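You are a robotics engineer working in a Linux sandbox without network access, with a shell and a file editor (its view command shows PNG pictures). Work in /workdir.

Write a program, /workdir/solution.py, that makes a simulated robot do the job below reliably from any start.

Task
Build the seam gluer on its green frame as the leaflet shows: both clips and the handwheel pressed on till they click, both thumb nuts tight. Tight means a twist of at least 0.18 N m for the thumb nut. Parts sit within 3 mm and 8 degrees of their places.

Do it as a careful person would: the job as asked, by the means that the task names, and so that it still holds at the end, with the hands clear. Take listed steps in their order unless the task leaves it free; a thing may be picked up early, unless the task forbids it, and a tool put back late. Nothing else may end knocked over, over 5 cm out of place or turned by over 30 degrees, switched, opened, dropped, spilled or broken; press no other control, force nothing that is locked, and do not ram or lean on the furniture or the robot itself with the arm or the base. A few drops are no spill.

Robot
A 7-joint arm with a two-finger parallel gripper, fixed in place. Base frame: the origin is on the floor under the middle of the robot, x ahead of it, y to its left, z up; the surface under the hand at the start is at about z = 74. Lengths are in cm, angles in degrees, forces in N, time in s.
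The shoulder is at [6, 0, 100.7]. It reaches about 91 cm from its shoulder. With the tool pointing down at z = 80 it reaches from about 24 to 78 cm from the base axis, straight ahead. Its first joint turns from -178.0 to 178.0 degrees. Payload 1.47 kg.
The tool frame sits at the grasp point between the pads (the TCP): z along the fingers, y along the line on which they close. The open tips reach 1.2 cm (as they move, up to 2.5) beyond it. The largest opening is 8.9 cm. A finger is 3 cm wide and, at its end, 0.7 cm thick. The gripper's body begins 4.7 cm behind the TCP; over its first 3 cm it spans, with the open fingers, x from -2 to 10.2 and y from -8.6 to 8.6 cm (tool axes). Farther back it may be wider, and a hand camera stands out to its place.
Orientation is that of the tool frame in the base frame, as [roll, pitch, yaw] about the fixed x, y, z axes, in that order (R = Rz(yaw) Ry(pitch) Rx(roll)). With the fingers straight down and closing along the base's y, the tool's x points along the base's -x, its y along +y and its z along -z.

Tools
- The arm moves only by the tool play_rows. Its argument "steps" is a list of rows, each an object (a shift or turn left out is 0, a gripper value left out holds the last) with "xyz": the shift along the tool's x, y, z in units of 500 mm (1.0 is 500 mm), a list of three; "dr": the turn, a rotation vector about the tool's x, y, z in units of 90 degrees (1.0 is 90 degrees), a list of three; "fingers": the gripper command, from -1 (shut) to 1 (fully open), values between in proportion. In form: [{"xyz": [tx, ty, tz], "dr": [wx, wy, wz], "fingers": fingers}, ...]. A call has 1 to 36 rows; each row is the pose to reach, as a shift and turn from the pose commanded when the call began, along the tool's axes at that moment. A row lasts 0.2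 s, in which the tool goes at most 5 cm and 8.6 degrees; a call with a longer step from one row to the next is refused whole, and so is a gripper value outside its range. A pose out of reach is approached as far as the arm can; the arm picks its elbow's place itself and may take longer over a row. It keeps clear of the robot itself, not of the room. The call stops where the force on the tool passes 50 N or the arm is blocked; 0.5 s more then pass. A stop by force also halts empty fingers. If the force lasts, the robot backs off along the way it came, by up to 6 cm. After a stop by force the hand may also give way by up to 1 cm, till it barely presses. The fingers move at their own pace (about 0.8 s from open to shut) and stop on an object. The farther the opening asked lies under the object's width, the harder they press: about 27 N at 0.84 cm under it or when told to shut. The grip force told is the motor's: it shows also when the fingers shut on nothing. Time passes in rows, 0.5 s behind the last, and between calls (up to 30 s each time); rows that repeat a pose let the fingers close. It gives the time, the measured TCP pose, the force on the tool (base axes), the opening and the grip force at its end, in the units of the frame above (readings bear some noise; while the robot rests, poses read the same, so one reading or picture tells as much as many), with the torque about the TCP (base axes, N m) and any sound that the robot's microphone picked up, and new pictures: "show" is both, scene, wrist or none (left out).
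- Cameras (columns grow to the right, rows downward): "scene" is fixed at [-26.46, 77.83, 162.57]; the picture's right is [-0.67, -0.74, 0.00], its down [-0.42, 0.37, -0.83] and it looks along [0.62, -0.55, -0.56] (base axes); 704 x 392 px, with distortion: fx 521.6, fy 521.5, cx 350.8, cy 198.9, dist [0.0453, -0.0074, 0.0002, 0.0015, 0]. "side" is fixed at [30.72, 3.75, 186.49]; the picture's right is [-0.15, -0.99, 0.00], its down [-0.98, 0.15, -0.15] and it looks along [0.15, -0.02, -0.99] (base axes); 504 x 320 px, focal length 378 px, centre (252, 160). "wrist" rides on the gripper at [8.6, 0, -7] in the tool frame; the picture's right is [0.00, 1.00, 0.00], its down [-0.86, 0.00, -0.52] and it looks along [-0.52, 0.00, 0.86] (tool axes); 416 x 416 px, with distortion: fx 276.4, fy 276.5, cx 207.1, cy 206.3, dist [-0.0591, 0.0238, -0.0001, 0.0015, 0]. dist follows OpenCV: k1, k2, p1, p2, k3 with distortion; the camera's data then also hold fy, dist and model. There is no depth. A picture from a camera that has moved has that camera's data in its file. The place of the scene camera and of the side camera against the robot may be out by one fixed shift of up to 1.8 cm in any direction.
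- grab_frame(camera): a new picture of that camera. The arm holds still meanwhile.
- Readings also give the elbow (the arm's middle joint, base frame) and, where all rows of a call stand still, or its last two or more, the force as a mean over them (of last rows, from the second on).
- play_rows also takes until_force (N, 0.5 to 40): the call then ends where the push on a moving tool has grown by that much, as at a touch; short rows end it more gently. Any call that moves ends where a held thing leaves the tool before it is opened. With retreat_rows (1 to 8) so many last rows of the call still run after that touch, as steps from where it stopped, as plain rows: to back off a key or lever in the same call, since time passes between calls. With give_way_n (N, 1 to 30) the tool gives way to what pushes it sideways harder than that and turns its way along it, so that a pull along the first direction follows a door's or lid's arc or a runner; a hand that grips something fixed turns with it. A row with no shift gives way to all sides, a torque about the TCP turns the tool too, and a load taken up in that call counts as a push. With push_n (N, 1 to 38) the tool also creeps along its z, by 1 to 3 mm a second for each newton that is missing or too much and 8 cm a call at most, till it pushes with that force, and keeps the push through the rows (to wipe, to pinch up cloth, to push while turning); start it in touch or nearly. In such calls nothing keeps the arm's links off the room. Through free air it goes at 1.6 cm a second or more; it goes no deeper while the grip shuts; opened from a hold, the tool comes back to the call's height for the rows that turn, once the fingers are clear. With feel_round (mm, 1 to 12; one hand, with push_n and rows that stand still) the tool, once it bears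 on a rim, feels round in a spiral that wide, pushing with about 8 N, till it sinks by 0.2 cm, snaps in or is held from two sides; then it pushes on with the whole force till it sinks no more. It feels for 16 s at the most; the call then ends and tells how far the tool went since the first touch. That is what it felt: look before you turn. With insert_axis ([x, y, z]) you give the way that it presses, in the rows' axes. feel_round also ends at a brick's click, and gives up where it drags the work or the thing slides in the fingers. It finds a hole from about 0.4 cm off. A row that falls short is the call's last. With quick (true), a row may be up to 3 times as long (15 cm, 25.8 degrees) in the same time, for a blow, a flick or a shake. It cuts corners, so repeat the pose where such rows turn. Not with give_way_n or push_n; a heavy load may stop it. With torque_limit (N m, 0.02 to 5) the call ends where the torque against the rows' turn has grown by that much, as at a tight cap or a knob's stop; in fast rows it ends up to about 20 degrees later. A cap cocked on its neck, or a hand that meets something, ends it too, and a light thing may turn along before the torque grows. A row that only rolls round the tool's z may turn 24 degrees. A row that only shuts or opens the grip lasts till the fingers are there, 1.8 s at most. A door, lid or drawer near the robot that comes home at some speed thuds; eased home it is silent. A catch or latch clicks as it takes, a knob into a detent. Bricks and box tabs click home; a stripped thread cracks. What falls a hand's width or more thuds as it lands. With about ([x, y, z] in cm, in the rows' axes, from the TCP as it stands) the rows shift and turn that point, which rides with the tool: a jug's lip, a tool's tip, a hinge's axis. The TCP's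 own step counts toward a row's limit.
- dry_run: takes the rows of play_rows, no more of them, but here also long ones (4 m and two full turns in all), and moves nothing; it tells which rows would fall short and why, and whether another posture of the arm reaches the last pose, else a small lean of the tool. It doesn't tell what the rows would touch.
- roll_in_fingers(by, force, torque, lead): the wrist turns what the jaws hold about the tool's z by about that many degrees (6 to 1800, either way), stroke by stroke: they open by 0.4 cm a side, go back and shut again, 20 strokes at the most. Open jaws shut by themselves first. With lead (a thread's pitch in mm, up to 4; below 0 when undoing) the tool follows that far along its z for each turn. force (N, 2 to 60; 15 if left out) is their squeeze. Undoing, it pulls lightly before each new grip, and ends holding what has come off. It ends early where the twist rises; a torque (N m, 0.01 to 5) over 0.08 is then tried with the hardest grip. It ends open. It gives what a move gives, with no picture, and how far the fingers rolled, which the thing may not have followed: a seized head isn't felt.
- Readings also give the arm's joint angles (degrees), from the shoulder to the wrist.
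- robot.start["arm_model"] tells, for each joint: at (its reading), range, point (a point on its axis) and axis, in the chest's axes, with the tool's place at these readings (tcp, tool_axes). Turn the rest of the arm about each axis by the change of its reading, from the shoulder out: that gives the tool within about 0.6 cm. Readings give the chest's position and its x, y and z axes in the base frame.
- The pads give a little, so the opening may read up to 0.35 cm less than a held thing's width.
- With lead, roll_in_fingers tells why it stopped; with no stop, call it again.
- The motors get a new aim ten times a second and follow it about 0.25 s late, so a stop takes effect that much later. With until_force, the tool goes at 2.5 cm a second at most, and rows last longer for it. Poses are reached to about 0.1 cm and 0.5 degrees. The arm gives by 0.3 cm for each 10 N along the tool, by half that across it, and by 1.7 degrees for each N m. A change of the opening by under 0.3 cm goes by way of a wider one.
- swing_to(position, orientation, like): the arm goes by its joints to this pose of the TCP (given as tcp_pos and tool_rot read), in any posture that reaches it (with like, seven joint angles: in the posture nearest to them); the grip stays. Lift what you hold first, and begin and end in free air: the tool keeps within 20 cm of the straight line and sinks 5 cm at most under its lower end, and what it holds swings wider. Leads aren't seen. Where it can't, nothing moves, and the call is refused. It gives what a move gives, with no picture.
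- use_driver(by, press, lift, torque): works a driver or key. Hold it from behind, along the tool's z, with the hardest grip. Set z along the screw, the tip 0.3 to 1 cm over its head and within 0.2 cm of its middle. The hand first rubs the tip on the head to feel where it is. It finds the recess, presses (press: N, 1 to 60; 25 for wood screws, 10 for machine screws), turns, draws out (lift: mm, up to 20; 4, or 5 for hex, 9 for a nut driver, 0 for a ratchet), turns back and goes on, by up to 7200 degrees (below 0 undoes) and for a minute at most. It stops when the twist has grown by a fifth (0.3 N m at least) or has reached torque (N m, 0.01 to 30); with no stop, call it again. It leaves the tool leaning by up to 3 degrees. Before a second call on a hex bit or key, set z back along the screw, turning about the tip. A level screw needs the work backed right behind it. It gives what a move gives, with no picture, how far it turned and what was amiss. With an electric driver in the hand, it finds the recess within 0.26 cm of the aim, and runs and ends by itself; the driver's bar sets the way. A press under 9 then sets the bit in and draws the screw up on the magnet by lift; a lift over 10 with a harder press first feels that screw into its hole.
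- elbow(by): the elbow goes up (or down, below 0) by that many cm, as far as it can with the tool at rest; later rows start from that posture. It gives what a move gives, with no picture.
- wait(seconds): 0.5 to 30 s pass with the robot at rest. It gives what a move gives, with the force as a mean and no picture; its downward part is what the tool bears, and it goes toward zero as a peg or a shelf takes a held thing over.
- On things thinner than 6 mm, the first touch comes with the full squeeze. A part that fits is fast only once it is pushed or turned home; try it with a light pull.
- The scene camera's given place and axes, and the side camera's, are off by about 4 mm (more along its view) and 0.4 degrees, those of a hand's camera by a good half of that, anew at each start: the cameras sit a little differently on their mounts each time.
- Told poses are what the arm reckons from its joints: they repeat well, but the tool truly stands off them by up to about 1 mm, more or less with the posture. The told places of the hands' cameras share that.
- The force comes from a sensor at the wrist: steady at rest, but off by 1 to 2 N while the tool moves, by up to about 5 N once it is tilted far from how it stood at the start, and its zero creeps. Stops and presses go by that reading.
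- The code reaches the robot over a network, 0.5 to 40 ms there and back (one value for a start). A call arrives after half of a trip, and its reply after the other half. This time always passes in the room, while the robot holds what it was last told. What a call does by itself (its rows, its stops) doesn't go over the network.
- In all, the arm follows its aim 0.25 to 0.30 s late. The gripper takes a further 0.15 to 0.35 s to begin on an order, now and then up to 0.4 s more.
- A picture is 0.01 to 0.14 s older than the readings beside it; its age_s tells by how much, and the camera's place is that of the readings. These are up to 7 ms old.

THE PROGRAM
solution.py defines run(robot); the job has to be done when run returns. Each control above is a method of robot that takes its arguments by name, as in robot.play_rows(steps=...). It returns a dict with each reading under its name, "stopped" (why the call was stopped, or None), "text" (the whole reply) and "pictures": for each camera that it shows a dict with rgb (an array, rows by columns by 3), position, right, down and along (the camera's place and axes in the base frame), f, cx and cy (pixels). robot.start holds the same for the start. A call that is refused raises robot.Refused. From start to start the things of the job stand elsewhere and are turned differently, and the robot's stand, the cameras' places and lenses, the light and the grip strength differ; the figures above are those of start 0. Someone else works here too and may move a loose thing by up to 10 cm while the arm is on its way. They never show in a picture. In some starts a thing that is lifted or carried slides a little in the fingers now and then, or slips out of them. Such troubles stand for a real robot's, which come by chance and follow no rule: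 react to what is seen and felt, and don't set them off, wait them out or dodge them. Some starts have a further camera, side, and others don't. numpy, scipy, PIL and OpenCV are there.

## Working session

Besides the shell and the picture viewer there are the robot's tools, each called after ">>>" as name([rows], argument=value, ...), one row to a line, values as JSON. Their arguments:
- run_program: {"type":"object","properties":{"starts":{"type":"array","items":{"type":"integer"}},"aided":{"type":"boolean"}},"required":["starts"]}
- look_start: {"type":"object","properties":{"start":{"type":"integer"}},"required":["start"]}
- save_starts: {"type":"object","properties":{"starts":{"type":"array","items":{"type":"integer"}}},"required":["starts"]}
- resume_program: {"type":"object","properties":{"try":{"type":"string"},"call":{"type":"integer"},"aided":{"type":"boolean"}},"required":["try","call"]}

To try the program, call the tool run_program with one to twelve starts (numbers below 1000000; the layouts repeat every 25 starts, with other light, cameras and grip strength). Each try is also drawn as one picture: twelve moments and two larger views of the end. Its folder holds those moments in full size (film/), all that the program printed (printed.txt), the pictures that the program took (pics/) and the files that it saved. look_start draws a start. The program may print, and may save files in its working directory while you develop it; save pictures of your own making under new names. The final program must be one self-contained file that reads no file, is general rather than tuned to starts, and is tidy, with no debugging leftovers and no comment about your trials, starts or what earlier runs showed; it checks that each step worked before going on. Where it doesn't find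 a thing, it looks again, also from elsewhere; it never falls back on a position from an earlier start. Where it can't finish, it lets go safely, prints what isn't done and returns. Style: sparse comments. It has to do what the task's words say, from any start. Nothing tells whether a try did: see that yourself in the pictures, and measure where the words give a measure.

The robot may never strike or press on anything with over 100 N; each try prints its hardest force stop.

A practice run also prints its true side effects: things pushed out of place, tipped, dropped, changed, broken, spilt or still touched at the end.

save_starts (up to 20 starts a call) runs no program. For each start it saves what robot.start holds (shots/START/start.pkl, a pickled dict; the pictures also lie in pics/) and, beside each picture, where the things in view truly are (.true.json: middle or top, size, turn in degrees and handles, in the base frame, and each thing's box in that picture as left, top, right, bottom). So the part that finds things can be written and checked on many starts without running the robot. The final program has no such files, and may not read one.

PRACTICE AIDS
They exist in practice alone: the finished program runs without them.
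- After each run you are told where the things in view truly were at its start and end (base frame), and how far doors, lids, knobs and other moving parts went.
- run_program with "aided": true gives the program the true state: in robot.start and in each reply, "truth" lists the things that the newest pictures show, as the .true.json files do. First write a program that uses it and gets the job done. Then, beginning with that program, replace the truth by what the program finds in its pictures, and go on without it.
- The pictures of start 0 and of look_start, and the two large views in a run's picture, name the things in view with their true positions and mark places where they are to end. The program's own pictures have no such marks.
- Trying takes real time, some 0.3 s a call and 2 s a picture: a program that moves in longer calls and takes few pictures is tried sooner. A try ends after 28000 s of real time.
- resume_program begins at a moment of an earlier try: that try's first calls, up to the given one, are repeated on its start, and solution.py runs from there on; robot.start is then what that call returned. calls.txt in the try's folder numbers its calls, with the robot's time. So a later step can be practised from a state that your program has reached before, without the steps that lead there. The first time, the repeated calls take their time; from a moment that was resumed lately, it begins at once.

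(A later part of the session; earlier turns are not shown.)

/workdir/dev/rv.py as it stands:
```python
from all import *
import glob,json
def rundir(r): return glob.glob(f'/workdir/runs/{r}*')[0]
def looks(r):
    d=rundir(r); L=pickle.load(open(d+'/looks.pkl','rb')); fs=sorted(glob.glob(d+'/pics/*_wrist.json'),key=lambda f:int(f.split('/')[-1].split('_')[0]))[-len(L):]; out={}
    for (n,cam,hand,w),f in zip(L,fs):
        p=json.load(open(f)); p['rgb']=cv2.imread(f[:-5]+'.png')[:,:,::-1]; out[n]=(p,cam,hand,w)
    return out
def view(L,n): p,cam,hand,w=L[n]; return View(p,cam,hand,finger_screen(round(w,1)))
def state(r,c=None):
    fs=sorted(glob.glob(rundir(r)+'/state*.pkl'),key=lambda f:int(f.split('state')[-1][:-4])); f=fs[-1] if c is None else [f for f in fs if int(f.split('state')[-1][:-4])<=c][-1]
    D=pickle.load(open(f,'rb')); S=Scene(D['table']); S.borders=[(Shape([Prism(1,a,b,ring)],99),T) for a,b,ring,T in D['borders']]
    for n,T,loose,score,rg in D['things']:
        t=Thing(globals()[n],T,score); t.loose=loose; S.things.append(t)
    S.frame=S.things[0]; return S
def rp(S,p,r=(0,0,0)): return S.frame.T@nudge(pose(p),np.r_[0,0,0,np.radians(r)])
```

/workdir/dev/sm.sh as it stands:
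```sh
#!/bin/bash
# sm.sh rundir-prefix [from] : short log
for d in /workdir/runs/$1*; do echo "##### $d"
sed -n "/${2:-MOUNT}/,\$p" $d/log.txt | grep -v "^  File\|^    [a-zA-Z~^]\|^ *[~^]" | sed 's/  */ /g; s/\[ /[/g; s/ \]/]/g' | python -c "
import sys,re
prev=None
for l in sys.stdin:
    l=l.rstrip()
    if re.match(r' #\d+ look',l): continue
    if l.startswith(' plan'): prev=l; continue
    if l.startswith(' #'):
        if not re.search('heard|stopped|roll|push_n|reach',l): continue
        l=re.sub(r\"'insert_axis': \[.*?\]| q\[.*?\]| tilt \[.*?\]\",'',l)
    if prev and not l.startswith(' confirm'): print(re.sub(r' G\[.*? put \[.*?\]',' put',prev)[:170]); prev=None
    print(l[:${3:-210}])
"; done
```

```bash
cd /workdir; cat src/c_fit.py; cat dev/v1.py
```

```text
# ---------------------------------------------------------------- pictures and edge matching

class View:
    """A picture with the poses of its camera and of the hand, and the fingers that hide part of it."""

    def __init__(self, picture, camera, hand=None, fingers=None):
        self.rgb = picture["rgb"].astype(np.float32)
        self.h, self.w = self.rgb.shape[:2]
        self.f = np.array([picture["f"], picture.get("fy", picture["f"])], float)
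        self.c = np.array([picture["cx"], picture["cy"]], float)
        self.dist = np.array(picture.get("dist", np.zeros(5)), float)
        self.camera, self.hand = camera, hand
        self.screens = [(fingers, hand)] if fingers else []
        r, g, b = self.rgb.transpose(2, 0, 1)
        luma = cv2.GaussianBlur(0.3 * r + 0.55 * g + 0.15 * b, (0, 0), 0.6)
        chroma = cv2.GaussianBlur(np.dstack([r - g, (r + g) / 2 - b]), (0, 0), 0.9)
        self.tones = np.dstack([luma, 0.6 * chroma])
        self.open = np.ones((self.h, self.w), np.uint8)
        for shape, T in self.screens:
            for prism in shape.prisms:
                corners = self.project(apply(T, list(itertools.product(*zip(prism.low, prism.high)))))
                cv2.fillConvexPoly(self.open, cv2.convexHull(corners.astype(np.int32)), 0)
        log = np.log(cv2.GaussianBlur(self.rgb, (0, 0), 0.8) + 6)
        tint = np.dstack([log.mean(2), log[..., 0] - log[..., 1], log[..., 1] - log[..., 2]])
        dull = (self.open > 0) & (np.abs(tint[..., 1:]).max(2) < 0.25)
        self.tint = tint - np.median(tint[dull if dull.any() else self.open > 0], 0)
        shade = ndimage.median_filter((self.tint[..., 0] * dull)[4::8, 4::8], 13)
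        self.tint[..., 0] -= cv2.resize(np.clip(shade, -0.4, 0.25), (self.w, self.h))

    def project(self, P):
        Q = apply(inv(self.camera), P)
        x, y = (Q[..., k] / np.maximum(Q[..., 2], 0.5) for k in (0, 1))
        r2 = np.minimum(x * x + y * y, 1.5)
        k1, k2, p1, p2, k3 = self.dist
        s = 1 + r2 * (k1 + r2 * (k2 + r2 * k3))
        return np.stack([x * s + 2 * p1 * x * y + p2 * (r2 + 2 * x * x),
                         y * s + 2 * p2 * x * y + p1 * (r2 + 2 * y * y)], -1) * self.f + self.c

    def rays(self, uv):
        K = np.array([[self.f[0], 0, self.c[0]], [0, self.f[1], self.c[1]], [0, 0, 1]])
        xy = cv2.undistortPoints(np.asarray(uv, float).reshape(-1, 1, 2), K, self.dist)[:, 0]
        return np.c_[xy, np.ones(len(xy))] @ self.camera[:3, :3].T

    def on_level(self, uv, z):
        d, eye = self.rays(uv), self.camera[:3, 3]
        return eye + d * ((z - eye[2]) / np.minimum(d[:, 2], -1e-3))[:, None]

    def shows(self, P, others=(), margin=4):
        uv = self.project(P)
        ok = np.all((uv > margin) & (uv < np.array([self.w, self.h]) - 1 - margin), 1)
        for shape, T in (*self.screens, *others):
            if ok.any():
                ok[ok] = ~shape.hides(apply(inv(T), P[ok]), apply(inv(T), self.camera[:3, 3]))
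        return ok

    def edges(self, shape, T, others=()):
        """The shape's edge points in sight: their numbers, pixels, and normals in the picture."""
        k, outline = shape.seen_from(apply(inv(T), self.camera[:3, 3]))
        ok = self.shows(apply(T, shape.outside[k]), others)
        k, outline = k[ok], outline[ok]
        uv = self.project(apply(T, shape.P[k]))
        along = unit(self.project(apply(T, shape.P[k] + 0.01 * shape.tangent[k])) - uv)
        return k, uv, np.c_[-along[:, 1], along[:, 0]], outline

    def slopes(self, uv, normal, reach):
        """How steeply the picture changes along each normal, in half pixels up to reach either way."""
        s = np.arange(-reach - 1, reach + 1.1, 0.5)
        along = np.c_[normal[:, 1], -normal[:, 0]]
        profile = 0
        for t in (-1.2, 0, 1.2):
            at = ((uv + t * along)[:, None] + s[:, None] * normal[:, None]).astype(np.float32)
            profile = profile + cv2.remap(self.tones, at, None, cv2.INTER_CUBIC, borderMode=cv2.BORDER_REPLICATE) / 3
        return s[1:-1], np.linalg.norm(profile[:, 2:] - profile[:, :-2], axis=2)

    def match(self, uv, normal, reach):
        """The offset to the likeliest edge on each normal, and its weight (0 to 1).

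        With a long reach, the shift that suits all points best is sought first.
        """
        near = min(reach, 2.5)
        s, g = self.slopes(uv, normal, reach + (near if reach > near else 0))
        clear, centre = g ** 2 / (g ** 2 + 6.0 ** 2), np.zeros((len(uv), 1))
        if reach > near:
            shifts = np.mgrid[-reach:reach + 1, -reach:reach + 1].reshape(2, -1)
            shifts = shifts[:, np.hypot(*shifts) <= reach]
            votes = np.take_along_axis(g ** 2 / (g ** 2 + 10.0 ** 2), np.round(2 * (normal @ shifts - s[0])).astype(int), 1)
            centre = normal @ shifts[:, [np.argmax(votes.mean(0) * (1 - 0.1 * np.hypot(*shifts) / reach))]]
        peak = (g[:, 1:-1] >= g[:, :-2]) & (g[:, 1:-1] > g[:, 2:])
        weight = clear[:, 1:-1] * peak * np.maximum(1 - ((s[1:-1] - centre) / (near + 0.7)) ** 2, 0) ** 2
        i, j = np.arange(len(uv)), np.argmax(weight, 1)
        a, b, c = g[i, j], g[i, j + 1], g[i, j + 2]
        return s[j + 1] + 0.5 * np.clip(0.5 * (a - c) / np.minimum(a - 2 * b + c, -1e-6), -0.5, 0.5), weight[i, j]

    def pull(self, P, normal, origin):
        """How far each point moves along its normal in the picture as a body shifts and turns about origin."""
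        uv = self.project(P)
        g = np.stack([np.sum((self.project(P + 0.01 * e) - uv) * normal, 1) / 0.01 for e in np.eye(3)], 1)
        return np.c_[g, np.cross(P - origin, g)]

    def residuals(self, shape, T, reach, others=()):
        k, uv, normal, outline = self.edges(shape, T, others)
        if len(k) < 6:
            return np.zeros((0, 3)), np.zeros((0, 2)), np.zeros(0), np.zeros(0), np.zeros(0, bool)
        return (apply(T, shape.P[k]), normal, *self.match(uv, normal, reach), outline)


def leeway(across, up, tilt, spin):
    """The motions that a fit may use, each at its usual size."""
    return np.diag([across, across, up, *np.radians([tilt, tilt, spin])])


def fit(shape, start, views, slack, others=(), reaches=(5, 3, 2, 1.5)):
    """Pulls the shape's edges onto those in the pictures. Gives the pose and the share of edges found."""
    T, d, found, seen = start, np.zeros(slack.shape[1]), 0.0, 0.0
    for reach in reaches:
        H, b, found, seen = np.eye(len(d)), -d, 0.0, 0.0
        for view in views:
            P, normal, offset, weight, outline = view.residuals(shape, T, reach, others)
            J = view.pull(P, normal, T[:3, 3]) @ slack
            H, b = H + J.T @ (J * weight[:, None]), b + J.T @ (offset * weight)
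            found, seen = found + weight @ (1 + outline), seen + np.sum(1 + outline)
        d = d + np.linalg.solve(H, b)
        T = nudge(start, slack @ d)
    return T, found / (seen + 10)


def best_fit(results):
    return max(results, key=lambda result: result[1])


def polish(shape, T, views, slack, others=()):
    """A fit from several poses close by, since neighbouring edges are easily taken for one another."""
    steps = [np.zeros(6)] + [s * d / np.linalg.norm(d[:3]) for d in slack.T if np.linalg.norm(d[:3]) > 0.1 for s in (0.2, -0.2)]
    return best_fit(fit(shape, nudge(T, d), views, slack, others, (2.5, 2, 1.5, 1.5)) for d in steps)


def calibrate(shape, start, views, fingers):
    """Fits a fixed thing and the camera's seat on the hand together. Gives the pose and the seat's correction."""
    size = np.concatenate([np.diag(leeway(2, 1.5, 0.01, 5)), np.diag(leeway(0.25, 0.25, 0.35, 0.35))]
                          + [np.diag(leeway(0.05, 0.05, 0.06, 0.06))] * len(views))
    d = np.zeros((2 + len(views), 6))
    for reach in np.repeat((10, 7, 5, 4, 3, 2.5, 2, 1.5), 3):
        T, H, b = nudge(start, d[0]), np.diag(size ** -2), -d.ravel() * size ** -2
        for i, view in [*enumerate(views), (None, views[0])]:
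            view, own = copy.copy(view), [1] if i is None else [1, 2 + i]
            view.camera = view.camera @ nudge(np.eye(4), d[own].sum(0))
            view.screens = [] if i is None else view.screens
            P, normal, offset, weight, _ = view.residuals(*((fingers, view.hand) if i is None else (shape, T)), reach)
            J = np.zeros((len(P),) + d.shape)
            J[:, 0] = 0 if i is None else view.pull(P, normal, T[:3, 3])
            J[:, own] = -(view.pull(P, normal, view.camera[:3, 3]) @ np.kron(np.eye(2), view.camera[:3, :3]))[:, None]
            J = J.reshape(len(P), d.size)
            H, b = H + J.T @ (J * weight[:, None]), b + J.T @ (offset * weight)
        d += np.linalg.solve(H, b).reshape(d.shape)
    return nudge(start, d[0]), nudge(np.eye(4), d[1])


def likeness(tint, colour):
    """How well tints (brightness, red over green, green over blue, all against the table's) suit a colour."""
    misses = [(t - np.clip(t, low, high)) * sharpness
              for t, low, high, sharpness in zip(cv2.split(tint), colour[0::2], colour[1::2], (6.7, 14.3, 11.1))]
    return np.exp(-0.5 * sum(miss * miss for miss in misses))


def colour_fit(kind, T, views, others=()):
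    """How well the thing's own colour ends at its outline in the pictures (0 to 1)."""
    marks = [0.0]
    for view in views:
        k, uv, normal, outline = view.edges(kind.shape, T, others)
        outline &= kind.painted(kind.shape.P[k])
        if outline.any():
            at = np.float32([uv[outline] + s * normal[outline] for s in (2, -2)])
            a, b = likeness(cv2.remap(view.tint, at, None, cv2.INTER_LINEAR), kind.colour)
            marks += list(np.maximum(a, b) if kind.grey else abs(a - b))
    return min(1.0, 1.8 * np.mean(marks))


class Flat:
    """A square of one picture, laid out on level planes, in which outlines are searched for."""
    CELL, WAYS = 0.25, 12

    def __init__(self, view, centre, radius):
        self.view = view
        steps = np.arange(-int(radius / self.CELL), int(radius / self.CELL) + 1) * self.CELL
        self.xy = np.stack(np.meshgrid(centre[0] + steps, centre[1] + steps, indexing="ij"), -1)
        blur = 0.3 * self.CELL * view.f[0] / np.linalg.norm(view.camera[:3, 3] - centre)
        self.tint = cv2.GaussianBlur(view.tint, (0, 0), blur)

    @functools.lru_cache(4)
    def tints(self, z):
        """The picture laid out at this height, and where it shows anything."""
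        uv = self.view.project(np.dstack([self.xy, np.full(self.xy.shape[:2], z)])[::2, ::2]).astype(np.float32)
        uv = cv2.warpAffine(uv, np.float32([[2, 0, 0], [0, 2, 0]]), self.xy.shape[1::-1])
        tint = cv2.remap(self.tint, uv, None, cv2.INTER_LINEAR, borderMode=cv2.BORDER_REPLICATE)
        return tint, cv2.erode(cv2.remap(self.view.open, uv, None, cv2.INTER_NEAREST), np.ones((3, 3), np.uint8))

    @functools.lru_cache(20)
    def edges(self, z):
        """For each direction, how clear an edge runs that way at this height."""
        tint, seen = self.tints(z)
        gy, gx = (cv2.Sobel(tint, -1, *d, scale=0.25) for d in ((1, 0), (0, 1)))
        xx, xy, yy = (cv2.transform(a, np.ones((1, 3))) for a in (gx * gx, gx * gy, gy * gy))
        c, s = np.float32([yy - xx, -2 * xy]) * (seen / (xx + yy + 0.1 ** 2))
        ways = np.float32(2 * np.pi * np.arange(self.WAYS) / self.WAYS)
        return [cv2.GaussianBlur(np.maximum(c * np.cos(a) + s * np.sin(a), 0) ** 2, (3, 3), 0.7) for a in ways]

    def gather(self, maps, P, window):
        total, (i0, i1, j0, j1) = 0, window
        for plane, (i, j) in zip(maps, np.round(P[:, :2] / self.CELL).astype(int)):
            total = total + plane[i0 + i:i1 + i, j0 + j:j1 + j]
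        return total / len(P)

    def spots(self, kind, rest, count):
        """The likeliest poses of a thing that lies like rest, turned about the vertical."""
        P, tangent, skin, halo = kind.plan(rest)
        radius = np.linalg.norm(P[:, :2], axis=1).max()
        pad = int(max(radius, np.linalg.norm(halo[:, :2], axis=1).max()) / self.CELL) + 2
        tint, seen = self.tints(np.median(skin[:, 2]))
        like = likeness(tint, kind.colour) * seen
        hopeful = cv2.blur(like, (pad, pad))[pad:-pad, pad:-pad] > 0.08
        if not hopeful.any():
            return []
        (i0, j0), (i1, j1) = np.argwhere(hopeful).min(0) + pad, np.argwhere(hopeful).max(0) + pad + 1
        planes = [self.edges(round(z * 2.5) / 2.5) for z in P[:, 2]]
        span = kind.span(rest)
        yaws = np.linspace(0, span, int(np.radians(span) * radius / 0.45) + 1, endpoint=False)
        best, which = np.zeros((i1 - i0, j1 - j0), np.float32), np.zeros((i1 - i0, j1 - j0))
        for yaw in yaws:
            ways = np.round((np.degrees(np.arctan2(tangent[:, 1], tangent[:, 0])) + yaw) / 180 * self.WAYS).astype(int)
            Z = turn(EZ, yaw)
            score = self.gather([p[w % self.WAYS] for p, w in zip(planes, ways)], apply(Z, P), (i0, i1, j0, j1))
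            inner, outer = (self.gather([like] * len(Q), apply(Z, Q), (i0, i1, j0, j1)) for Q in (skin, halo))
            score *= inner if kind.grey else np.maximum(inner - outer, 0)
            which[score > best] = yaw
            best = np.maximum(best, score)
        peaks = np.argwhere((best == ndimage.maximum_filter(best, 7)) & (best > 0.04))
        peaks = sorted(peaks, key=lambda p: -best[p[0], p[1]])[:count]
        return [(best[i, j], shift(*self.xy[i0 + i, j0 + j]) @ turn(EZ, which[i, j]) @ rest) for i, j in peaks]
from rv import *
import sys
ims=[]; C={}
for a in sys.argv[1:]:
    if '_' in a: L=C.setdefault(a,looks(a)); continue
    ims.append(L[int(a)][0]['rgb'][:,:,::-1])
mont(ims,3,'../out/m.png')
```

```bash
cd /workdir; for s in 4 6 10; do echo "#### $s"; sed -n '/MOUNT WHEEL/,/MOUNT PLATE/p' runs/017_start$s/log.txt | sed 's/  */ /g; s/\[ /[/g; s/ \]/]/g' | cut -c1-330 | head -34; done; ls runs/017_start4 runs/017_start4/film; ls start0/pics
```

```text
#### 4
== MOUNT WHEEL (0, -10.32, 5.8) after call 242 real 745 robot 600
 plan WHEEL at [71.13 -31.48 76.59] cost 4.0 pick [13.77 -35.11 4.94] yaw 90.7 tilt [0.1 -10.] w4.20 G[-0. -0.6 2.29] put [0. -10.92 8.09] yaw 89.9 tilt [-0. -0.] drop 0.0 direct
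 #243 t471 play 12 -> [13.7 -35.07 12.06] yaw 90.7 tilt [-0.1 -9.7] F[-0.1 -0.2 0.] w5.73 q[27 -20 61 -110] 
 #244 look
 confirm 0.57 moved [0.13 -0.07 -0.36] 0.7 
 plan WHEEL at [71.27 -31.55 76.24] cost 4.0 pick [13.9 -35.17 4.58] yaw 90.0 tilt [-0.1 -10.] w4.20 G[-0. -0.6 2.29] put [0. -10.92 8.09] yaw 89.9 tilt [-0. -0.] drop 0.0 direct
 #245 t474 play 1 -> [13.77 -35.24 11.64] yaw 89.8 tilt [-0.2 -9.8] F[0. 0. 0.] w5.73 q[26 -20 61 -109] 
 #246 t477 play 13 {'until_force': 6} -> [13.81 -35.24 5.5] yaw 89.9 tilt [-0.2 -9.7] F[-0.1 0.2 0.2] w5.73 q[25 -21 54 -109] 
 #247 t479 play 6 {'until_force': 5} -> [13.8 -35.23 4.56] yaw 89.9 tilt [-0.2 -9.7] F[0.1 0. 0.2] w5.73 q[25 -21 53 -109] 
 #248 t481 play 2 -> [13.8 -35.22 4.57] yaw 89.9 tilt [-0. -9.9] F[0.1 0. 0.] w4.06 q[25 -21 53 -109] 
 #249 t483 play 5 -> [13.82 -35.19 11.6] yaw 89.9 tilt [-0. -9.9] F[0. -0.1 -0.8] w4.06 q[26 -19 60 -109] 
 #250 t485 play 9 -> [-0.16 -15.94 18.02] yaw 89.9 tilt [0. 0.] F[-0.2 -0.3 -0.4] w4.06 q[35 -10 59 -97] 
 #251 look
 held 0.41 slid [-0.06 -0.06 -0.] 0.0 | firm [-0.11 -0.11 -0.] | loose 0.46 [0.01 -0.11 -0.15] 0.3 
 #252 t487 play 4 -> [-0.06 -13.55 8.12] yaw 89.9 tilt [-0. -0.1] F[0.1 0.1 0.5] w4.06 q[33 -18 45 -89] 
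 aim -> tool [-0.05 -10.92 8.09] yaw 89.8 tilt [0.1 -0.] drop 0.0
 #253 t489 play 9 {'until_force': 7} -> [-0.04 -11.42 8.01] yaw 89.9 tilt [0. 0.] F[-0.1 -0.9 -2.2] w4.06 q[34 -18 45 -86] 
 #254 t491 play 9 {'until_force': 25} -> [-0.02 -10.88 8.04] yaw 89.7 tilt [0.4 -0.1] F[-1. -7.6 -0.6] w4.06 q[34 -18 45 -86] heard: pop
 #255 t493 play 4 -> [-0.02 -10.89 8.05] yaw 89.8 tilt [0.4 -0.1] F[0.4 -4.5 -1.1] w4.06 q[34 -18 45 -86] 
 #256 t495 play 2 -> [-0. -10.9 8.05] yaw 89.9 tilt [0.8 -0.1] F[0.2 -0.3 0.1] w4.56 q[34 -18 45 -86] 
 #257 t496 play 5 -> [-0.06 -10.64 15.1] yaw 89.8 tilt [0.1 -0.] F[-0.2 0.1 0.2] w4.56 q[37 -12 54 -90] 
 #258 look
 inspect hidden 
== MOUNT PLATE (6.2, 0, 7.0) after call 258 real 780 robot 631
#### 6
== MOUNT WHEEL (0, -10.32, 5.8) after call 234 real 748 robot 618
 plan WHEEL at [71.23 -41.35 76.17] cost 1.2 pick [13.96 -34.59 4.79] yaw -0.3 tilt [-0.2 -22.] w2.02 G[-0.36 -0.11 2.54] put [-22.09 -17.99 4.65] yaw 45.0 tilt [15.6 -15.6] drop 0.0 STAGE
 #235 t458 play 16 -> [13.86 -34.69 11.71] yaw -0.7 tilt [-0.2 -21.9] F[-0.7 -0.2 -0.1] w5.56 q[6 10 50 -41] 
 #236 look
 confirm 0.71 moved [-0.01 -0.01 0.28] 0.1 
 plan WHEEL at [71.21 -41.36 76.45] cost 5.3 pick [13.52 -35.09 4.67] yaw 89.8 tilt [-0.2 -20.] w4.20 G[-0. -0.6 2.29] put [0. -10.92 8.09] yaw 89.9 tilt [0. -0.] drop 0.0 direct
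 #237 t463 play 13 -> [13.43 -35.14 11.66] yaw 89.5 tilt [-0.1 -20.1] F[-0.6 -0.3 0.1] w5.76 q[20 -6 53 -124] 
 #238 look
 confirm 0.64 moved [-0. 0.04 -0.04] 0.6 
 plan WHEEL at [71.21 -41.32 76.41] cost 3.5 pick [13.51 -35.03 4.63] yaw -90.8 tilt [-0.4 -20.] w4.20 G[-0. -0.6 2.29] put [0. -10.92 8.09] yaw -90.1 tilt [0. -0.] drop 0.0 direct
 #239 t472 play 33 -> [13.41 -35.09 11.52] yaw -90.8 tilt [-0.4 -20.] F[-0.4 -0.2 -0.4] w5.76 q[-8 22 54 45] 
 #240 look
 confirm 0.63 moved [-0.04 -0.09 0.1] 0.9 
 plan WHEEL at [71.17 -41.4 76.51] cost 5.2 pick [13.48 -35.13 4.73] yaw 90.1 tilt [-0.1 -20.] w4.20 G[-0. -0.6 2.29] put [0. -10.92 8.09] yaw 89.9 tilt [0. -0.] drop 0.0 direct
 #241 t481 play 33 -> [13.33 -35.15 11.66] yaw 90.1 tilt [-0.1 -20.2] F[-0.4 -0.4 -0.4] w5.76 q[19 -5 53 -125] 
 #242 look
 confirm 0.65 moved [0. 0.14 -0.08] 1.5 
 plan WHEEL at [71.17 -41.26 76.43] cost 3.4 pick [13.46 -34.97 4.65] yaw -91.5 tilt [-0.7 -20.] w4.20 G[-0. -0.6 2.29] put [0. -10.92 8.09] yaw -90.1 tilt [0. -0.] drop 0.0 direct
 #243 t490 play 33 -> [13.53 -34.96 11.96] yaw -91.7 tilt [-0.7 -20.2] F[-0.3 -0.3 0.6] w5.76 q[-9 23 54 46] 
 #244 t491 play 1 -> [13.31 -35.06 11.27] yaw -91.2 tilt [-0.8 -19.7] F[-0.6 -0.1 -0.1] w5.76 q[-9 22 54 45] 
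 #245 t494 play 12 {'until_force': 6} -> [13.51 -34.94 5.59] yaw -91.3 tilt [-0.5 -20.1] F[-0.7 0. -0.4] w5.76 q[-8 24 48 44] 
 #246 t496 play 6 {'until_force': 5} -> [13.52 -34.94 4.66] yaw -91.3 tilt [-0.5 -20.1] F[-0.5 0.2 0.] w5.76 q[-8 24 47 43] 
 #247 t498 play 2 -> [13.5 -34.96 4.68] yaw -91.6 tilt [-0.6 -20.1] F[-0.9 -0.3 -0.3] w4.12 q[-8 24 47 44] 
 #248 t500 play 5 -> [13.48 -34.97 11.63] yaw -91.6 tilt [-0.6 -20.1] F[-0.6 0. -0.5] w4.12 q[-9 23 54 46] 
 #249 t502 play 9 -> [0.06 -15.91 18.12] yaw -90.4 tilt [0.3 -0.3] F[-0.5 -0.4 -0.5] w4.12 q[-17 7 61 62] 
 #250 look
 held 0.35 slid [0.09 -0.01 -0.] 0.2 | firm [0.19 -0.03 -0.] | loose 0.41 [0.12 -0.03 -0.03] 2.9 
 #251 t504 play 4 -> [-0. -13.37 8.09] yaw -90.3 tilt [0.2 -0.3] F[-0.6 -0.3 0.] w4.12 q[-13 8 46 63] 
 aim -> tool [0.02 -10.82 8.1] yaw -90.1 tilt [0.1 -0.3] drop 0.0
 #252 t506 play 9 {'until_force': 7} -> [0.08 -11.22 8.07] yaw -90.3 tilt [0.2 -0.3] F[-0.7 -0.2 -0.2] w4.12 q[-12 8 45 66] 
 #253 t508 play 9 {'until_force': 25} -> [0.06 -10.32 8.09] yaw -90.3 tilt [0.1 -0.3] F[-0.7 -2.5 -0.6] w4.12 q[-12 7 45 67] 
 #254 t510 play 5 {'until_force': 25} -> [0. -10.2 8.09] yaw -90.5 tilt [-0.1 -0.3] F[-0.9 -9.4 -0.9] w4.12 q[-12 7 45 67] heard: snap, pop
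 #255 t511 play 4 -> [0.02 -10.21 8.07] yaw -90.4 tilt [-0. -0.3] F[-1.5 -4. -0.3] w4.12 q[-12 7 45 67] 
 #256 t513 play 2 -> [0.03 -10.21 8.08] yaw -90.3 tilt [0.1 -0.3] F[-0.6 -0.2 0.2] w4.72 q[-12 7 45 67] 
#### 10
== MOUNT WHEEL (0, -10.32, 5.8) after call 244 real 744 robot 606
 plan WHEEL at [71.19 -31.49 76.52] cost 4.0 pick [13.83 -35.25 4.76] yaw 90.8 tilt [0.2 -10.] w4.20 G[-0. -0.6 2.29] put [-0. -10.92 8.09] yaw 90.0 tilt [-0. -0.] drop 0.0 direct
 #245 t477 play 15 -> [13.75 -35.33 11.99] yaw 90.7 tilt [0. -10.] F[0. 0. 1.2] w5.68 q[34 -27 62 -107] 
 #246 look
 confirm 0.58 moved [0.04 0.1 -0.16] 1.3 
 plan WHEEL at [71.23 -31.39 76.36] cost 4.0 pick [13.86 -35.14 4.6] yaw 89.5 tilt [-0.1 -10.] w4.20 G[-0. -0.6 2.29] put [-0. -10.92 8.09] yaw 90.0 tilt [-0. -0.] drop 0.0 direct
 #247 t479 play 1 -> [13.76 -35.22 11.67] yaw 89.5 tilt [-0.3 -9.9] F[0. -0.2 1.] w5.68 q[34 -27 62 -106] 
 #248 t482 play 13 {'until_force': 6} -> [13.83 -35.19 5.63] yaw 89.5 tilt [-0.3 -9.9] F[0. -0.1 0.8] w5.68 q[34 -30 56 -104] 
 #249 t484 play 6 {'until_force': 5} -> [13.84 -35.22 4.63] yaw 89.5 tilt [-0.3 -9.9] F[0.2 -0.2 1.] w5.68 q[34 -30 55 -104] 
 #250 t486 play 2 -> [13.84 -35.22 4.67] yaw 89.5 tilt [-0.3 -9.9] F[0.2 0. 0.7] w4.07 q[34 -30 55 -104] 
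 #251 t488 play 5 -> [13.78 -35.19 11.65] yaw 89.5 tilt [-0.3 -9.9] F[0. 0.1 0.5] w4.07 q[35 -28 62 -105] 
 #252 t491 play 9 -> [0. -16.08 18.12] yaw 90.0 tilt [-0.2 0.2] F[0.2 -0.3 0.5] w4.07 q[46 -15 60 -93] 
 #253 look
 held 0.39 slid [-0.04 -0.03 -0.] 0.0 | firm [-0.09 -0.06 -0.] | loose 0.46 [0.08 -0.02 -0.19] 0.4 
 #254 t492 play 4 -> [0.08 -13.61 8.1] yaw 90.0 tilt [-0.3 0.2] F[0.2 0.1 0.4] w4.07 q[41 -24 47 -85] 
 aim -> tool [0.03 -10.95 8.16] yaw 90.0 tilt [-0.2 0.2] drop 0.0
 #255 t495 play 9 {'until_force': 7} -> [0.04 -12.28 8.15] yaw 90.0 tilt [-0.3 0.2] F[0.1 -1.4 0.2] w4.07 q[42 -25 47 -83] stopped in row 9: '
 #256 t500 play 5 {'push_n': 10, 'feel_round': 4, 'insert_axis': [0.9999941336775573, 0.0010149287562931989, -0.0032714721595873903]} -> [-0.07 -10.7 7.89] yaw 89.8 tilt [3.5 0.3] F[0.1 -1.3 0.5] w4.07 q[44 -22 47 -84] the tool went since the first touch: [-0.11, 1.56, -0.25] | heard: pop, snap | stopped in row 5: it sank and be
 #257 t501 play 4 {'until_force': 7} -> [0.04 -11.39 8.14] yaw 90.1 tilt [-0.4 0.3] F[-0.1 -0.2 -1.5] w4.05 q[42 -25 47 -82] heard: pop
 #258 t503 play 2 -> [0.02 -11.38 8.21] yaw 90.0 tilt [-0.3 0.4] F[0.2 -0.2 0.6] w4.56 q[42 -25 47 -82] 
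 #259 t504 play 5 -> [0.04 -11.28 15.25] yaw 90.1 tilt [-0.4 0.1] F[0. 0. 0.6] w4.56 q[46 -17 56 -87] 
 #260 look
 inspect hidden 
== MOUNT PLATE (6.2, 0, 7.0) after call 260 real 785 robot 641
runs/017_start4:
calls.txt
film
film.png
log.txt
looks.pkl
pics
printed.txt
solution.py
state105.pkl
state120.pkl
state135.pkl
state150.pkl
state164.pkl
state180.pkl
state194.pkl
state208.pkl
state224.pkl
state242.pkl
state258.pkl
state274.pkl
state289.pkl
state304.pkl
state33.pkl
state333.pkl
state358.pkl
state48.pkl
state63.pkl

runs/017_start4/film:
00_0s.png
01_32s.png
02_105s.png
03_137s.png
04_177s.png
05_253s.png
06_314s.png
07_435s.png
08_539s.png
09_714s.png
10_1065s.png
11_1140s.png
000_scene.json
000_scene.png
000_side.json
000_side.png
000_wrist.json
000_wrist.png
```

View /workdir/runs/017_start4/film.png

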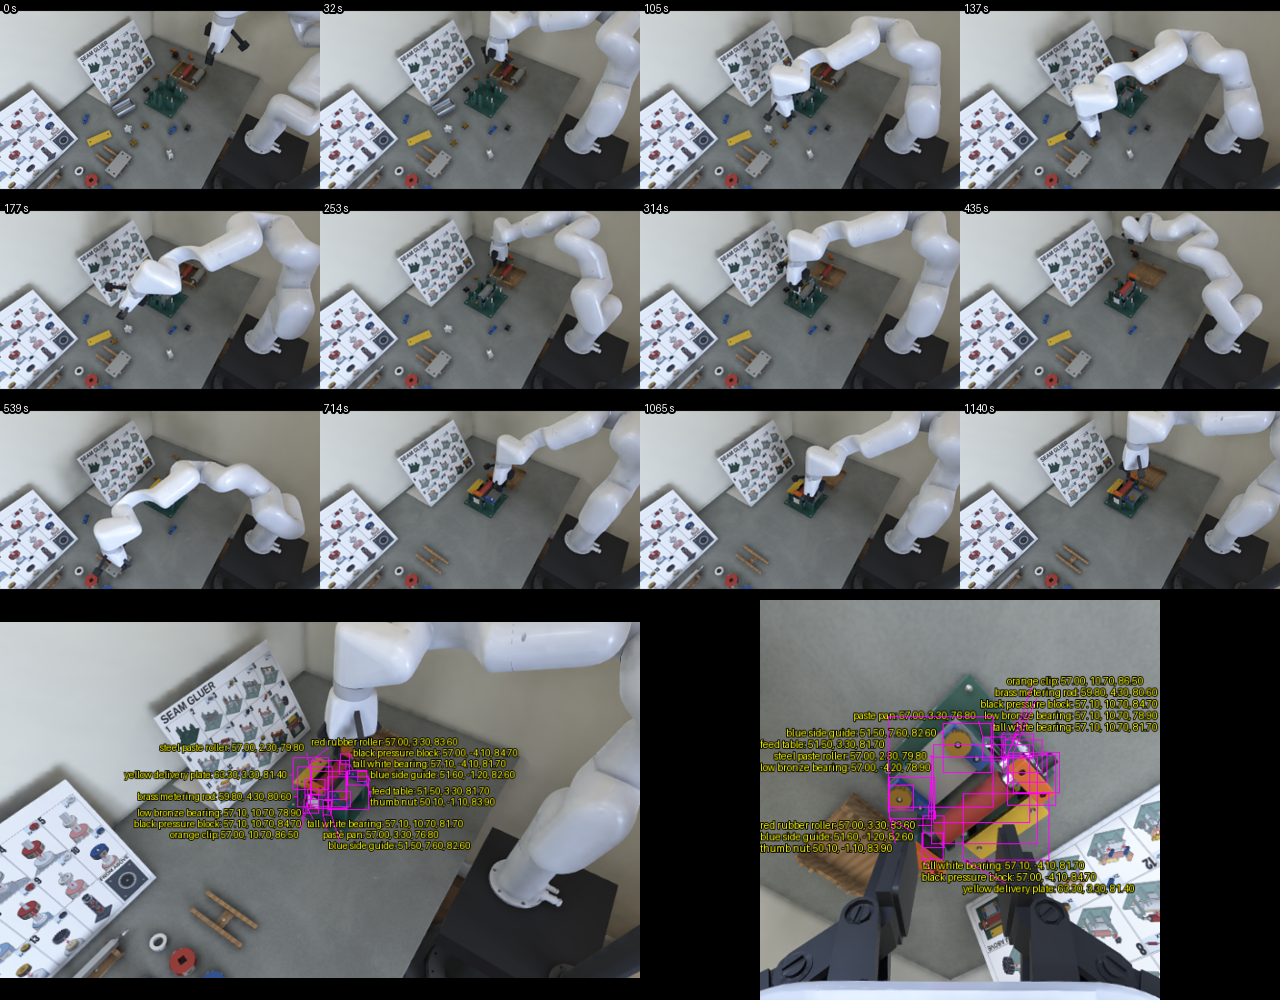

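```bash
cd /workdir; ls out data | head -80; cat runs/017_start4/printed.txt | head -40
```

```text
data:
c0.pkl
c1.pkl
c10.pkl
c11.pkl
c2.pkl
c3.pkl
c4.pkl
c5.pkl
c6.pkl
c7.pkl
c8.pkl
c9.pkl
s0.pkl
s1.pkl
s10.pkl
s11.pkl
s2.pkl
s3.pkl
s4.pkl
s5.pkl
s6.pkl
s7.pkl
s8.pkl
s9.pkl
t0.pkl
t1.pkl
t10.pkl
t11.pkl
t2.pkl
t3.pkl
t4.pkl
t5.pkl
t6.pkl
t7.pkl
t8.pkl
t9.pkl

out:
a.txt
b.txt
m.png
m1.png
m2.png
m3.png
v0.png
v1.png
v2.png
v3.png
v4.png
v5.png
v6.png
v7.png
the grip on the low bronze bearing failed; trying again
the low bronze bearing isn't where it was; trying again
```

```bash
cd /workdir; ls runs/017_start6/pics | tail -12; sed -n '/#256 /,/#275 /p' runs/017_start6/log.txt | sed 's/  */ /g; s/\[ /[/g; s/ \]/]/g' | cut -c1-250; grep -n "heard" runs/01[5-7]*/log.txt | sed 's/  */ /g; s/\[ /[/g; s/ \]/]/g; s/q\[[^]]*\]//; s/yaw.*F\[/F[/' | cut -c1-200 | head -40
```

```text
634_wrist.json
634_wrist.png
650_wrist.json
650_wrist.png
657_wrist.json
657_wrist.png
659_wrist.json
659_wrist.png
668_wrist.json
668_wrist.png
677_wrist.json
677_wrist.png
 #256 t513 play 2 -> [0.03 -10.21 8.08] yaw -90.3 tilt [0.1 -0.3] F[-0.6 -0.2 0.2] w4.72 q[-12 7 45 67] 
 #257 t514 play 5 -> [0.03 -10.01 15.1] yaw -90.3 tilt [0.1 -0.3] F[-0.8 0.2 -0.5] w4.72 q[-13 5 54 69] 
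 #258 look
 inspect ASTRAY 0.21 free 0.45 [0.03 0.47 0.08] 0.8 
 #259 t516 play 2 -> [0.53 -12.69 19.56] yaw -78.3 tilt [0.1 -0.3] F[-0.9 0.2 -0.4] w8.88 q[-13 4 62 54] 
 #260 look
 #261 t520 play 16 -> [1.92 -8.72 19.51] yaw 41.9 tilt [0.2 0.1] F[-0.4 0.1 -0.1] w8.88 q[2 -1 62 -58] 
 #262 look
 inspect ASTRAY 0.25 free 0.54 [0.01 0.56 -0.13] 0.0 
 MISHAP the handwheel doesn't sit right
 plan WHEEL at [56.96 -16.61 79.61] cost 1.5 pick [0.01 -10.53 7.13] yaw -90.1 tilt [12. -0.] w4.20 G[-0. -0.77 1.46] put [0. -11.09 7.26] yaw -90.1 tilt [12. -0.] drop 0.0 direct
 #263 t526 play 20 -> [0.02 -10.4 14.17] yaw -90.2 tilt [11.9 -0.] F[-0.5 -0.4 -0.1] w5.69 q[-13 18 62 57] 
 #264 look
 confirm 0.41 moved [0.01 -0.06 0.13] 1.1 
 plan WHEEL at [56.98 -16.67 79.74] cost 1.5 pick [0.01 -10.6 7.26] yaw -91.2 tilt [12. -0.2] w4.20 G[-0. -0.77 1.46] put [0. -11.09 7.26] yaw -90.1 tilt [12. -0.] drop 0.0 direct
 #265 t527 play 1 -> [0.08 -10.5 14.29] yaw -91.1 tilt [11.9 -0.3] F[-0.4 0.2 -0.2] w5.69 q[-14 18 62 58] 
 #266 t531 play 13 {'until_force': 6} -> [0.05 -10.54 8.26] yaw -91.1 tilt [11.9 -0.3] F[-0.5 0.2 0.1] w5.69 q[-12 21 54 55] 
 #267 t532 play 6 {'until_force': 5} -> [0.02 -10.53 7.24] yaw -91.1 tilt [11.9 -0.3] F[-0.6 0. -0.1] w5.69 q[-12 21 53 54] 
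 #268 t534 play 2 -> [0.02 -10.54 7.26] yaw -91.0 tilt [11.9 -0.3] F[-0.6 -0.1 -0.1] w4.20 q[-12 21 53 54] 
 #269 t536 play 5 -> [-0.01 -10.52 14.32] yaw -90.7 tilt [11.6 0.3] F[-2.4 0.1 -5.5] w4.15 q[-14 18 62 58] heard: pop
 #270 t538 play 6 -> [0.21 -16.15 17.98] yaw -89.9 tilt [11.9 -0.8] F[-1. 1.2 4.] w4.15 q[-15 18 70 53] heard: pop, thud
 #271 look
 held 0.23 slid [0. 0. 0.] 0.0 | firm [0.27 0.03 -0.06] | loose 0.33 [0.05 0.08 -0.02] 14.5 
 #272 t539 play 1 -> [-0.04 -16.16 17.12] yaw -90.1 tilt [11.9 -0.8] F[0.1 -0.6 1.8] w4.12 q[-15 18 68 52] 
 #273 look
 held 0.26 slid [-0.1 -0.01 -0.1] 15.0 | firm [-0.02 0.02 0.] | loose 0.40 [-0.1 -0.01 -0.1] 15.0 
 #274 t540 play 2 -> [-0.19 -16.25 16.36] yaw -90.1 tilt [26.8 -0.3] F[-0.1 0.2 -1.] w4.08 q[-13 29 82 46] heard: thud, thud, thud
 #275 look
runs/015_start3/log.txt:324: #215 t428 play 9 {'until_force': 25} -> [-0.01 -7.22 14.52] F[-5.3 0.2 11.8] w4.80  heard: snap
runs/015_start3/log.txt:347: #231 t454 play 9 {'until_force': 25} -> [-0.01 7.34 14.22] F[-5.7 -0.8 11.2] w4.80  heard: snap
runs/015_start3/log.txt:370: #247 t483 play 9 {'until_force': 25} -> [0.08 -10.91 8.13] F[0.8 -10.6 -1.5] w4.03  heard: pop
runs/017_start10/log.txt:334: #224 t439 play 9 {'until_force': 25} -> [-0.01 -7.56 15.26] F[-5.7 2.1 10.9] w4.80  heard: snap
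runs/017_start10/log.txt:357: #240 t467 play 9 {'until_force': 25} -> [0.19 7.41 14.99] F[-4.2 -0.7 10.9] w1.81  heard: snap
runs/017_start10/log.txt:380: #256 t500 play 5 {'push_n': 10, 'feel_round': 4, 'insert_axis': [0.9999941336775573, 0.0010149287562931989, -0.0032714721595873903]} -> [-0.07 -10.7 7.89] F[0.1 -1.3 0.5]
runs/017_start10/log.txt:381: #257 t501 play 4 {'until_force': 7} -> [0.04 -11.39 8.14] F[-0.1 -0.2 -1.5] w4.05  heard: pop
runs/017_start4/log.txt:330: #220 t425 play 9 {'until_force': 25} -> [0.02 -6.01 14.47] F[-5.2 0.1 11.4] w4.80  heard: snap
runs/017_start4/log.txt:355: #238 t462 play 5 {'until_force': 25} -> [-0.01 6.71 13.48] F[-5. -0.6 14.8] w4.80  heard: snap
runs/017_start4/log.txt:378: #254 t491 play 9 {'until_force': 25} -> [-0.02 -10.88 8.04] F[-1. -7.6 -0.6] w4.06  heard: pop
runs/017_start6/log.txt:302: #201 t400 play 9 {'until_force': 25} -> [-0.03 -7.43 14.17] F[-7.8 2.7 12.1] w4.80  heard: snap
runs/017_start6/log.txt:343: #230 t446 play 9 {'until_force': 25} -> [-0.05 7.97 14.11] F[-7.2 0.5 9.9] w4.80  heard: snap
runs/017_start6/log.txt:380: #254 t510 play 5 {'until_force': 25} -> [0. -10.2 8.09] F[-0.9 -9.4 -0.9] w4.12  heard: snap, pop
runs/017_start6/log.txt:401: #269 t536 play 5 -> [-0.01 -10.52 14.32] F[-2.4 0.1 -5.5] w4.15  heard: pop
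runs/017_start6/log.txt:402: #270 t538 play 6 -> [0.21 -16.15 17.98] F[-1. 1.2 4.] w4.15  heard: pop, thud
runs/017_start6/log.txt:408: #274 t540 play 2 -> [-0.19 -16.25 16.36] F[-0.1 0.2 -1.] w4.08  heard: thud, thud, thud
runs/017_start6/log.txt:411: #276 t541 play 1 -> [-0.01 -16.37 16.79] F[-1.5 1.6 -2.8] w4.08  heard: thud
runs/017_start6/log.txt:415: #279 t547 play 9 {'until_force': 25} -> [-0.1 -11.81 6.79] F[4.3 -14.4 -5.6] w4.04  heard: snap
runs/017_start6/log.txt:580: #411 t948 play 4 -> [0.2 -13.38 15.87] F[-0.7 -0.6 -0.7] w4.37  heard: pop | stops so far: 1, the hardest at 50 N | stopped in row 3: the force on the tool passed its limi
```

```bash
cd /workdir; bash dev/sm.sh 017_start10 "MOUNT PLATE" 200 | head -70; bash dev/sm.sh 017_start4 "MOUNT PLATE" 200 | head -16
```

```text
##### /workdir/runs/017_start10
== MOUNT PLATE (6.2, 0, 7.0) after call 260 real 785 robot 641
 confirm 0.70 moved [-0.05 -0. -0.03] 0.5 T-E [-0.08 -0.02 -0.01]
 plan PLATE at [70.48 47.32 74.41] NONE
 DRAG PLATE
 #269 t524 play 16 {'until_force': 3} -> [13.03 43.88 3.21] yaw 126.3 F[-0.4 0. 1.5] w0.00 stopped in row 13: '
 confirm LOST
 plan PLATE at [72.75 34.47 74.41] cost 9.2 pick [15.79 30.67 3.] yaw 94.4 tilt [37.9 2.9] w3.80 put yaw -90.0 tilt [-38. 0.] drop 0.0 STAGE
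 MISHAP the yellow delivery plate isn't where it was
 LOOK FOR PLATE
 stray [15.25 34.61 0.1] r[0.2 -2.3 25.7] 0.71 T-E [-0.14 -0.07 -0.11];
 stray [15.32 34.64 0.18] r[0.3 -3.9 25.7] 0.68 T-E [-0.2 -0.09 -0.19];
 confirm 0.94 moved [-0.21 -0.02 -0.18] 3.9 T-E [0. -0.07 -0.01]
 plan PLATE at [72.1 37.87 74.41] cost 9.5 pick [15.13 34.08 3.] yaw 93.7 tilt [37.9 2.5] w3.80 put yaw -90.0 tilt [-38. 0.] drop 0.0 STAGE
 MISHAP the grip on the yellow delivery plate failed
 confirm 0.71 moved [-0.08 0.02 -0.] 4.6 T-E [-0.01 0.01 -0.01]
 plan PLATE at [72.01 37.89 74.41] cost 9.2 pick [15. 34.09 3.] yaw -90.9 tilt [38. -0.6] w3.80 put yaw -0.0 tilt [0. 38.] drop 0.0 STAGE
 MISHAP the grip on the yellow delivery plate failed
 confirm LOST
 plan PLATE at [72.01 37.89 74.41] cost 12.6 pick [15. 34.09 3.] yaw 89.1 tilt [38. -0.6] w3.80 put yaw -90.0 tilt [-38. 0.] drop 0.0 STAGE
 MISHAP the yellow delivery plate isn't where it was
 LOOK FOR PLATE
 stray [15.01 34.78 0.15] r[-0.1 -3. 15.9] 0.73 T-E [-0.09 -0.04 -0.16];
 stray [15.01 34.77 0.12] r[0. -2.6 16.] 0.74 T-E [-0.1 -0.03 -0.12];
 confirm 0.94 moved [-0.08 0.01 -0.11] 2.6 T-E [-0.02 -0.04 -0.01]
 plan PLATE at [71.92 38.04 74.41] cost 8.5 pick [14.96 34.34 3.17] yaw 95.0 tilt [29.9 2.6] w3.80 put yaw 90.0 tilt [30. -0.] drop 0.0 direct
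 held 0.16 slid [0. 0. 0.] 0.0 | firm [0.1 -0.22 0.06] | loose 0.26 [0.12 0.05 -0.1] 32.4 T-E [0. -0.06 -0.01]
 aim -> tool [6.22 -0.4 10.16] yaw 89.9 tilt [30.1 -0.1] drop 0.1
 #335 t643 play 9 {'until_force': 7} -> [6.21 -0.39 11.32] yaw 89.9 F[-0.4 -0.3 1.3] w4.00 stopped in row 7: '
 #336 t660 play 5 {'push_n': 10, 'feel_round': 4, } -> [6.19 -0.55 11.34] yaw 89.5 F[-1.1 -2.7 8.8] w3.96 the tool went since the first touch: [-0.05, -0.13, 0.01]
 #338 t663 play 5 {'until_force': 7} -> [6.02 -0.4 11.33] yaw 89.5 F[-0.8 -0.5 1.8] w3.96 stopped in row 3: '
 held 0.19 slid [0. 0. 0.] 0.0 | firm [0.12 -0.05 0.07] | loose 0.24 [-0.48 0.05 -0.08] 30.0 T-E [0.01 -0.02 0.03]
 aim -> tool [6.22 -0.4 10.16] yaw 89.9 tilt [30.1 -0.1] drop 0.1
 #343 t670 play 9 {'until_force': 7} -> [6.16 -0.32 11.32] yaw 90.3 F[-0.8 -0.3 1.3] w3.96 stopped in row 8: '
 #344 t685 play 5 {'push_n': 10, 'feel_round': 4, } -> [5.59 -0.52 11.] yaw 91.5 F[-0.2 0.7 2.] w3.92 the tool went since the first touch: [-0.6, -0.2, -0.34] | stopped in row 5: it sank and bears aga
 #345 t686 play 5 {'until_force': 7} -> [5.63 -0.52 10.99] yaw 91.1 F[-0.4 0.3 1.3] w3.92 stopped in row 3: '
 held 0.19 slid [0.37 -0.1 -0.16] 36.1 | firm [0.11 0.04 0.06] | loose 0.40 [0.37 -0.1 -0.16] 36.1 T-E [0.08 -0.3 -0.37]
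 MISHAP the yellow delivery plate has slid too far
 #351 t705 play 36 {'until_force': 4} -> [-23.37 -26.38 3.76] yaw -0.0 F[-0.3 0. 1.] w1.12 stopped in row 36: the held thing left the tool; the commanded pose is now the measured one
 confirm LOST
 plan PLATE at [32.93 -22.96 75.34] cost 6.0 pick [-26.65 -26.52 7.27] yaw -89.5 tilt [2.5 -23.7] w0.80 put yaw 0.0 tilt [0. -0.] drop 0.0 STAGE
 MISHAP the yellow delivery plate isn't where it was
 LOOK FOR PLATE
 stray [-24.32 -25.58 0.01] r[-0.2 -0.1 -85.6] 0.74 T-E [0.04 -0.01 -0.02];
 stray [-24.31 -25.56 0.03] r[0.1 0.4 -85.6] 0.74 T-E [0.03 -0.02 -0.04];
 confirm 0.86 moved [0. 0.01 -0.03] 0.4 T-E [0.03 -0.03 -0.01]
 plan PLATE at [32.67 -22.27 74.41] cost 1.8 pick [-24.3 -25.56 2.72] yaw 4.3 tilt [-0. 0.] w3.80 put yaw 90.0 tilt [-0. -0.] drop 0.0 direct
 held 0.79 slid [-0.01 -0. 0.] 0.1 | firm [-0.01 -0.01 0.] | loose 0.80 [-0.02 -0.01 0.02] 0.2 T-E [0.04 -0.01 -0.04]
 aim -> tool [6.2 -0.06 9.73] yaw 90.0 tilt [0.1 -0.1] drop 0.0
 inspect ok 0.87 free 0.87 [0.01 0.01 0.07] 0.2 T-E [0.02 -0.07 -0.01]
== MOUNT FEED (-5.52, 0, 7.4) after call 384 real 1051 robot 861
 confirm 0.73 moved [-0.06 0. -0.04] 0.5 T-E [0.03 0. -0.]
 plan FEED at [53.27 46.3 75.7] cost 8.1 pick [-3.73 43.02 3.67] yaw 90.1 tilt [0. -0.] w5.80 put yaw 90.0 tilt [-0. -0.] drop 2.3 direct
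 held 0.77 slid [-0.02 0.03 -0.] 0.1 | firm [-0.04 0.05 -0.] | loose 0.77 [-0.04 0.05 0.] 0.2 T-E [0.04 -0.01 -0.05]
 aim -> tool [-5.5 -0.01 9.67] yaw 90.0 tilt [0. -0.1] drop 2.3
 inspect ok 0.86 free 0.85 [-0.01 0.03 -0.12] 1.2 T-E [0.04 0.02 -0.01]
== MOUNT GUIDE (-5.52, -4.4, 8.0) after call 400 real 1093 robot 900
 confirm 0.79 moved [0.03 -0.06 -0.01] 0.1 T-E [-0.03 -0.03 -0.01]
 plan GUIDE at [52.93 19.33 74.61] cost 0.9 pick [-4.06 16.05 3.01] yaw 25.9 tilt [-0. -0.] w1.60 put yaw -0.0 tilt [-0. -0.] drop 0.0 direct
 held 0.66 slid [-0.01 0.01 0.] 0.2 | firm [-0.02 0.03 0.] | loose 0.67 [-0.08 0.02 0.07] 0.7 T-E [0.05 -0.05 0.02]
 aim -> tool [-5.43 -4.43 11.07] yaw 0.3 tilt [0.1 -0.] drop 0.0
 inspect ok 0.77 free 0.79 [-0.07 -0.05 -0.24] 0.8 T-E [0.04 -0.08 -0.01]
== MOUNT GUIDE (-5.52, 4.4, 8.0) after call 415 real 1128 robot 934
 confirm 0.82 moved [0.03 -0.05 -0.01] 0.2 T-E [0. -0.01 -0.01]
 plan GUIDE at [43.3 20.01 74.61] cost 0.9 pick [-13.69 16.73 3.01] yaw 64.0 tilt [0. -0.] w1.60 put yaw -0.0 tilt [-0. -0.] drop 0.0 direct
 held 0.63 slid [-0.01 -0.01 0.] 0.1 | firm [-0.02 -0.02 0.] | loose 0.65 [-0.12 -0.02 0.11] 0.8 T-E [0.03 0.02 -0.06]
 aim -> tool [-5.58 4.4 10.95] yaw 0.1 tilt [0.2 0.1] drop 0.0
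 inspect ok 0.80 free 0.82 [-0.1 -0.01 -0.16] 0.9 T-E [0.03 0.02 -0.01]
== MOUNT NUT (-6.92, -4.4, 10.05) after call 430 real 1163 robot 968
 confirm 0.70 moved [-0.03 0.05 -0.11] 6.2 T-E [0.02 0.02 -0.02]
##### /workdir/runs/017_start4
== MOUNT PLATE (6.2, 0, 7.0) after call 258 real 780 robot 631
 confirm 0.94 moved [-0.12 0.04 -0.07] 179.6 T-E [-0.03 0.03 0.09]
 plan PLATE at [70.03 41.47 74.31] cost 2.9 pick [12.84 38.04 3.12] yaw 62.9 tilt [19.6 -10.] w3.80 put yaw -90.1 tilt [-22. 0.] drop 0.0 direct
 held 0.78 slid [0.01 0.01 -0.] 0.1 | firm [0.02 0.02 -0.] | loose 0.82 [0.06 0.03 -0.07] 0.3 T-E [0.06 0.15 0.13]
 aim -> tool [6.21 0.26 10.2] yaw -89.8 tilt [-22.5 0.2] drop 0.0
 inspect ok 0.88 free 0.90 [0.05 -0.03 0.21] 1.7 T-E [0.1 0.16 0.09]
== MOUNT FEED (-5.52, 0, 7.4) after call 274 real 804 robot 654
 confirm 0.70 moved [-0.01 -0. 0.02] 0.7 T-E [-0.09 0.11 0.09]
 plan FEED at [53.39 46.19 75.61] cost 8.1 pick [-3.65 43.04 3.68] yaw 89.9 tilt [0. -0.] w5.80 put yaw 89.9 tilt [-0. -0.] drop 2.3 direct
 held 0.73 slid [0.02 -0.02 -0.] 0.2 | firm [0.03 -0.03 -0.01] | loose 0.74 [0.03 -0.03 -0.] 0.2 T-E [-0.02 0.1 0.09]
 aim -> tool [-5.54 -0.08 9.61] yaw 90.0 tilt [0.1 -0.] drop 2.4
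 inspect ok 0.79 free 0.79 [0.01 -0.03 -0.04] 1.2 T-E [0.02 0.15 0.09]
== MOUNT GUIDE (-5.52, -4.4, 8.0) after call 289 real 832 robot 677
 confirm 0.78 moved [-0.04 -0.05 -0.03] 0.2 T-E [-0.06 0.11 0.09]
 plan GUIDE at [42.86 17.59 74.51] cost 0.9 pick [-14.16 14.43 3.01] yaw 85.3 tilt [-0. -0.] w1.60 put yaw -0.1 tilt [-0. -0.] drop 0.0 direct
```

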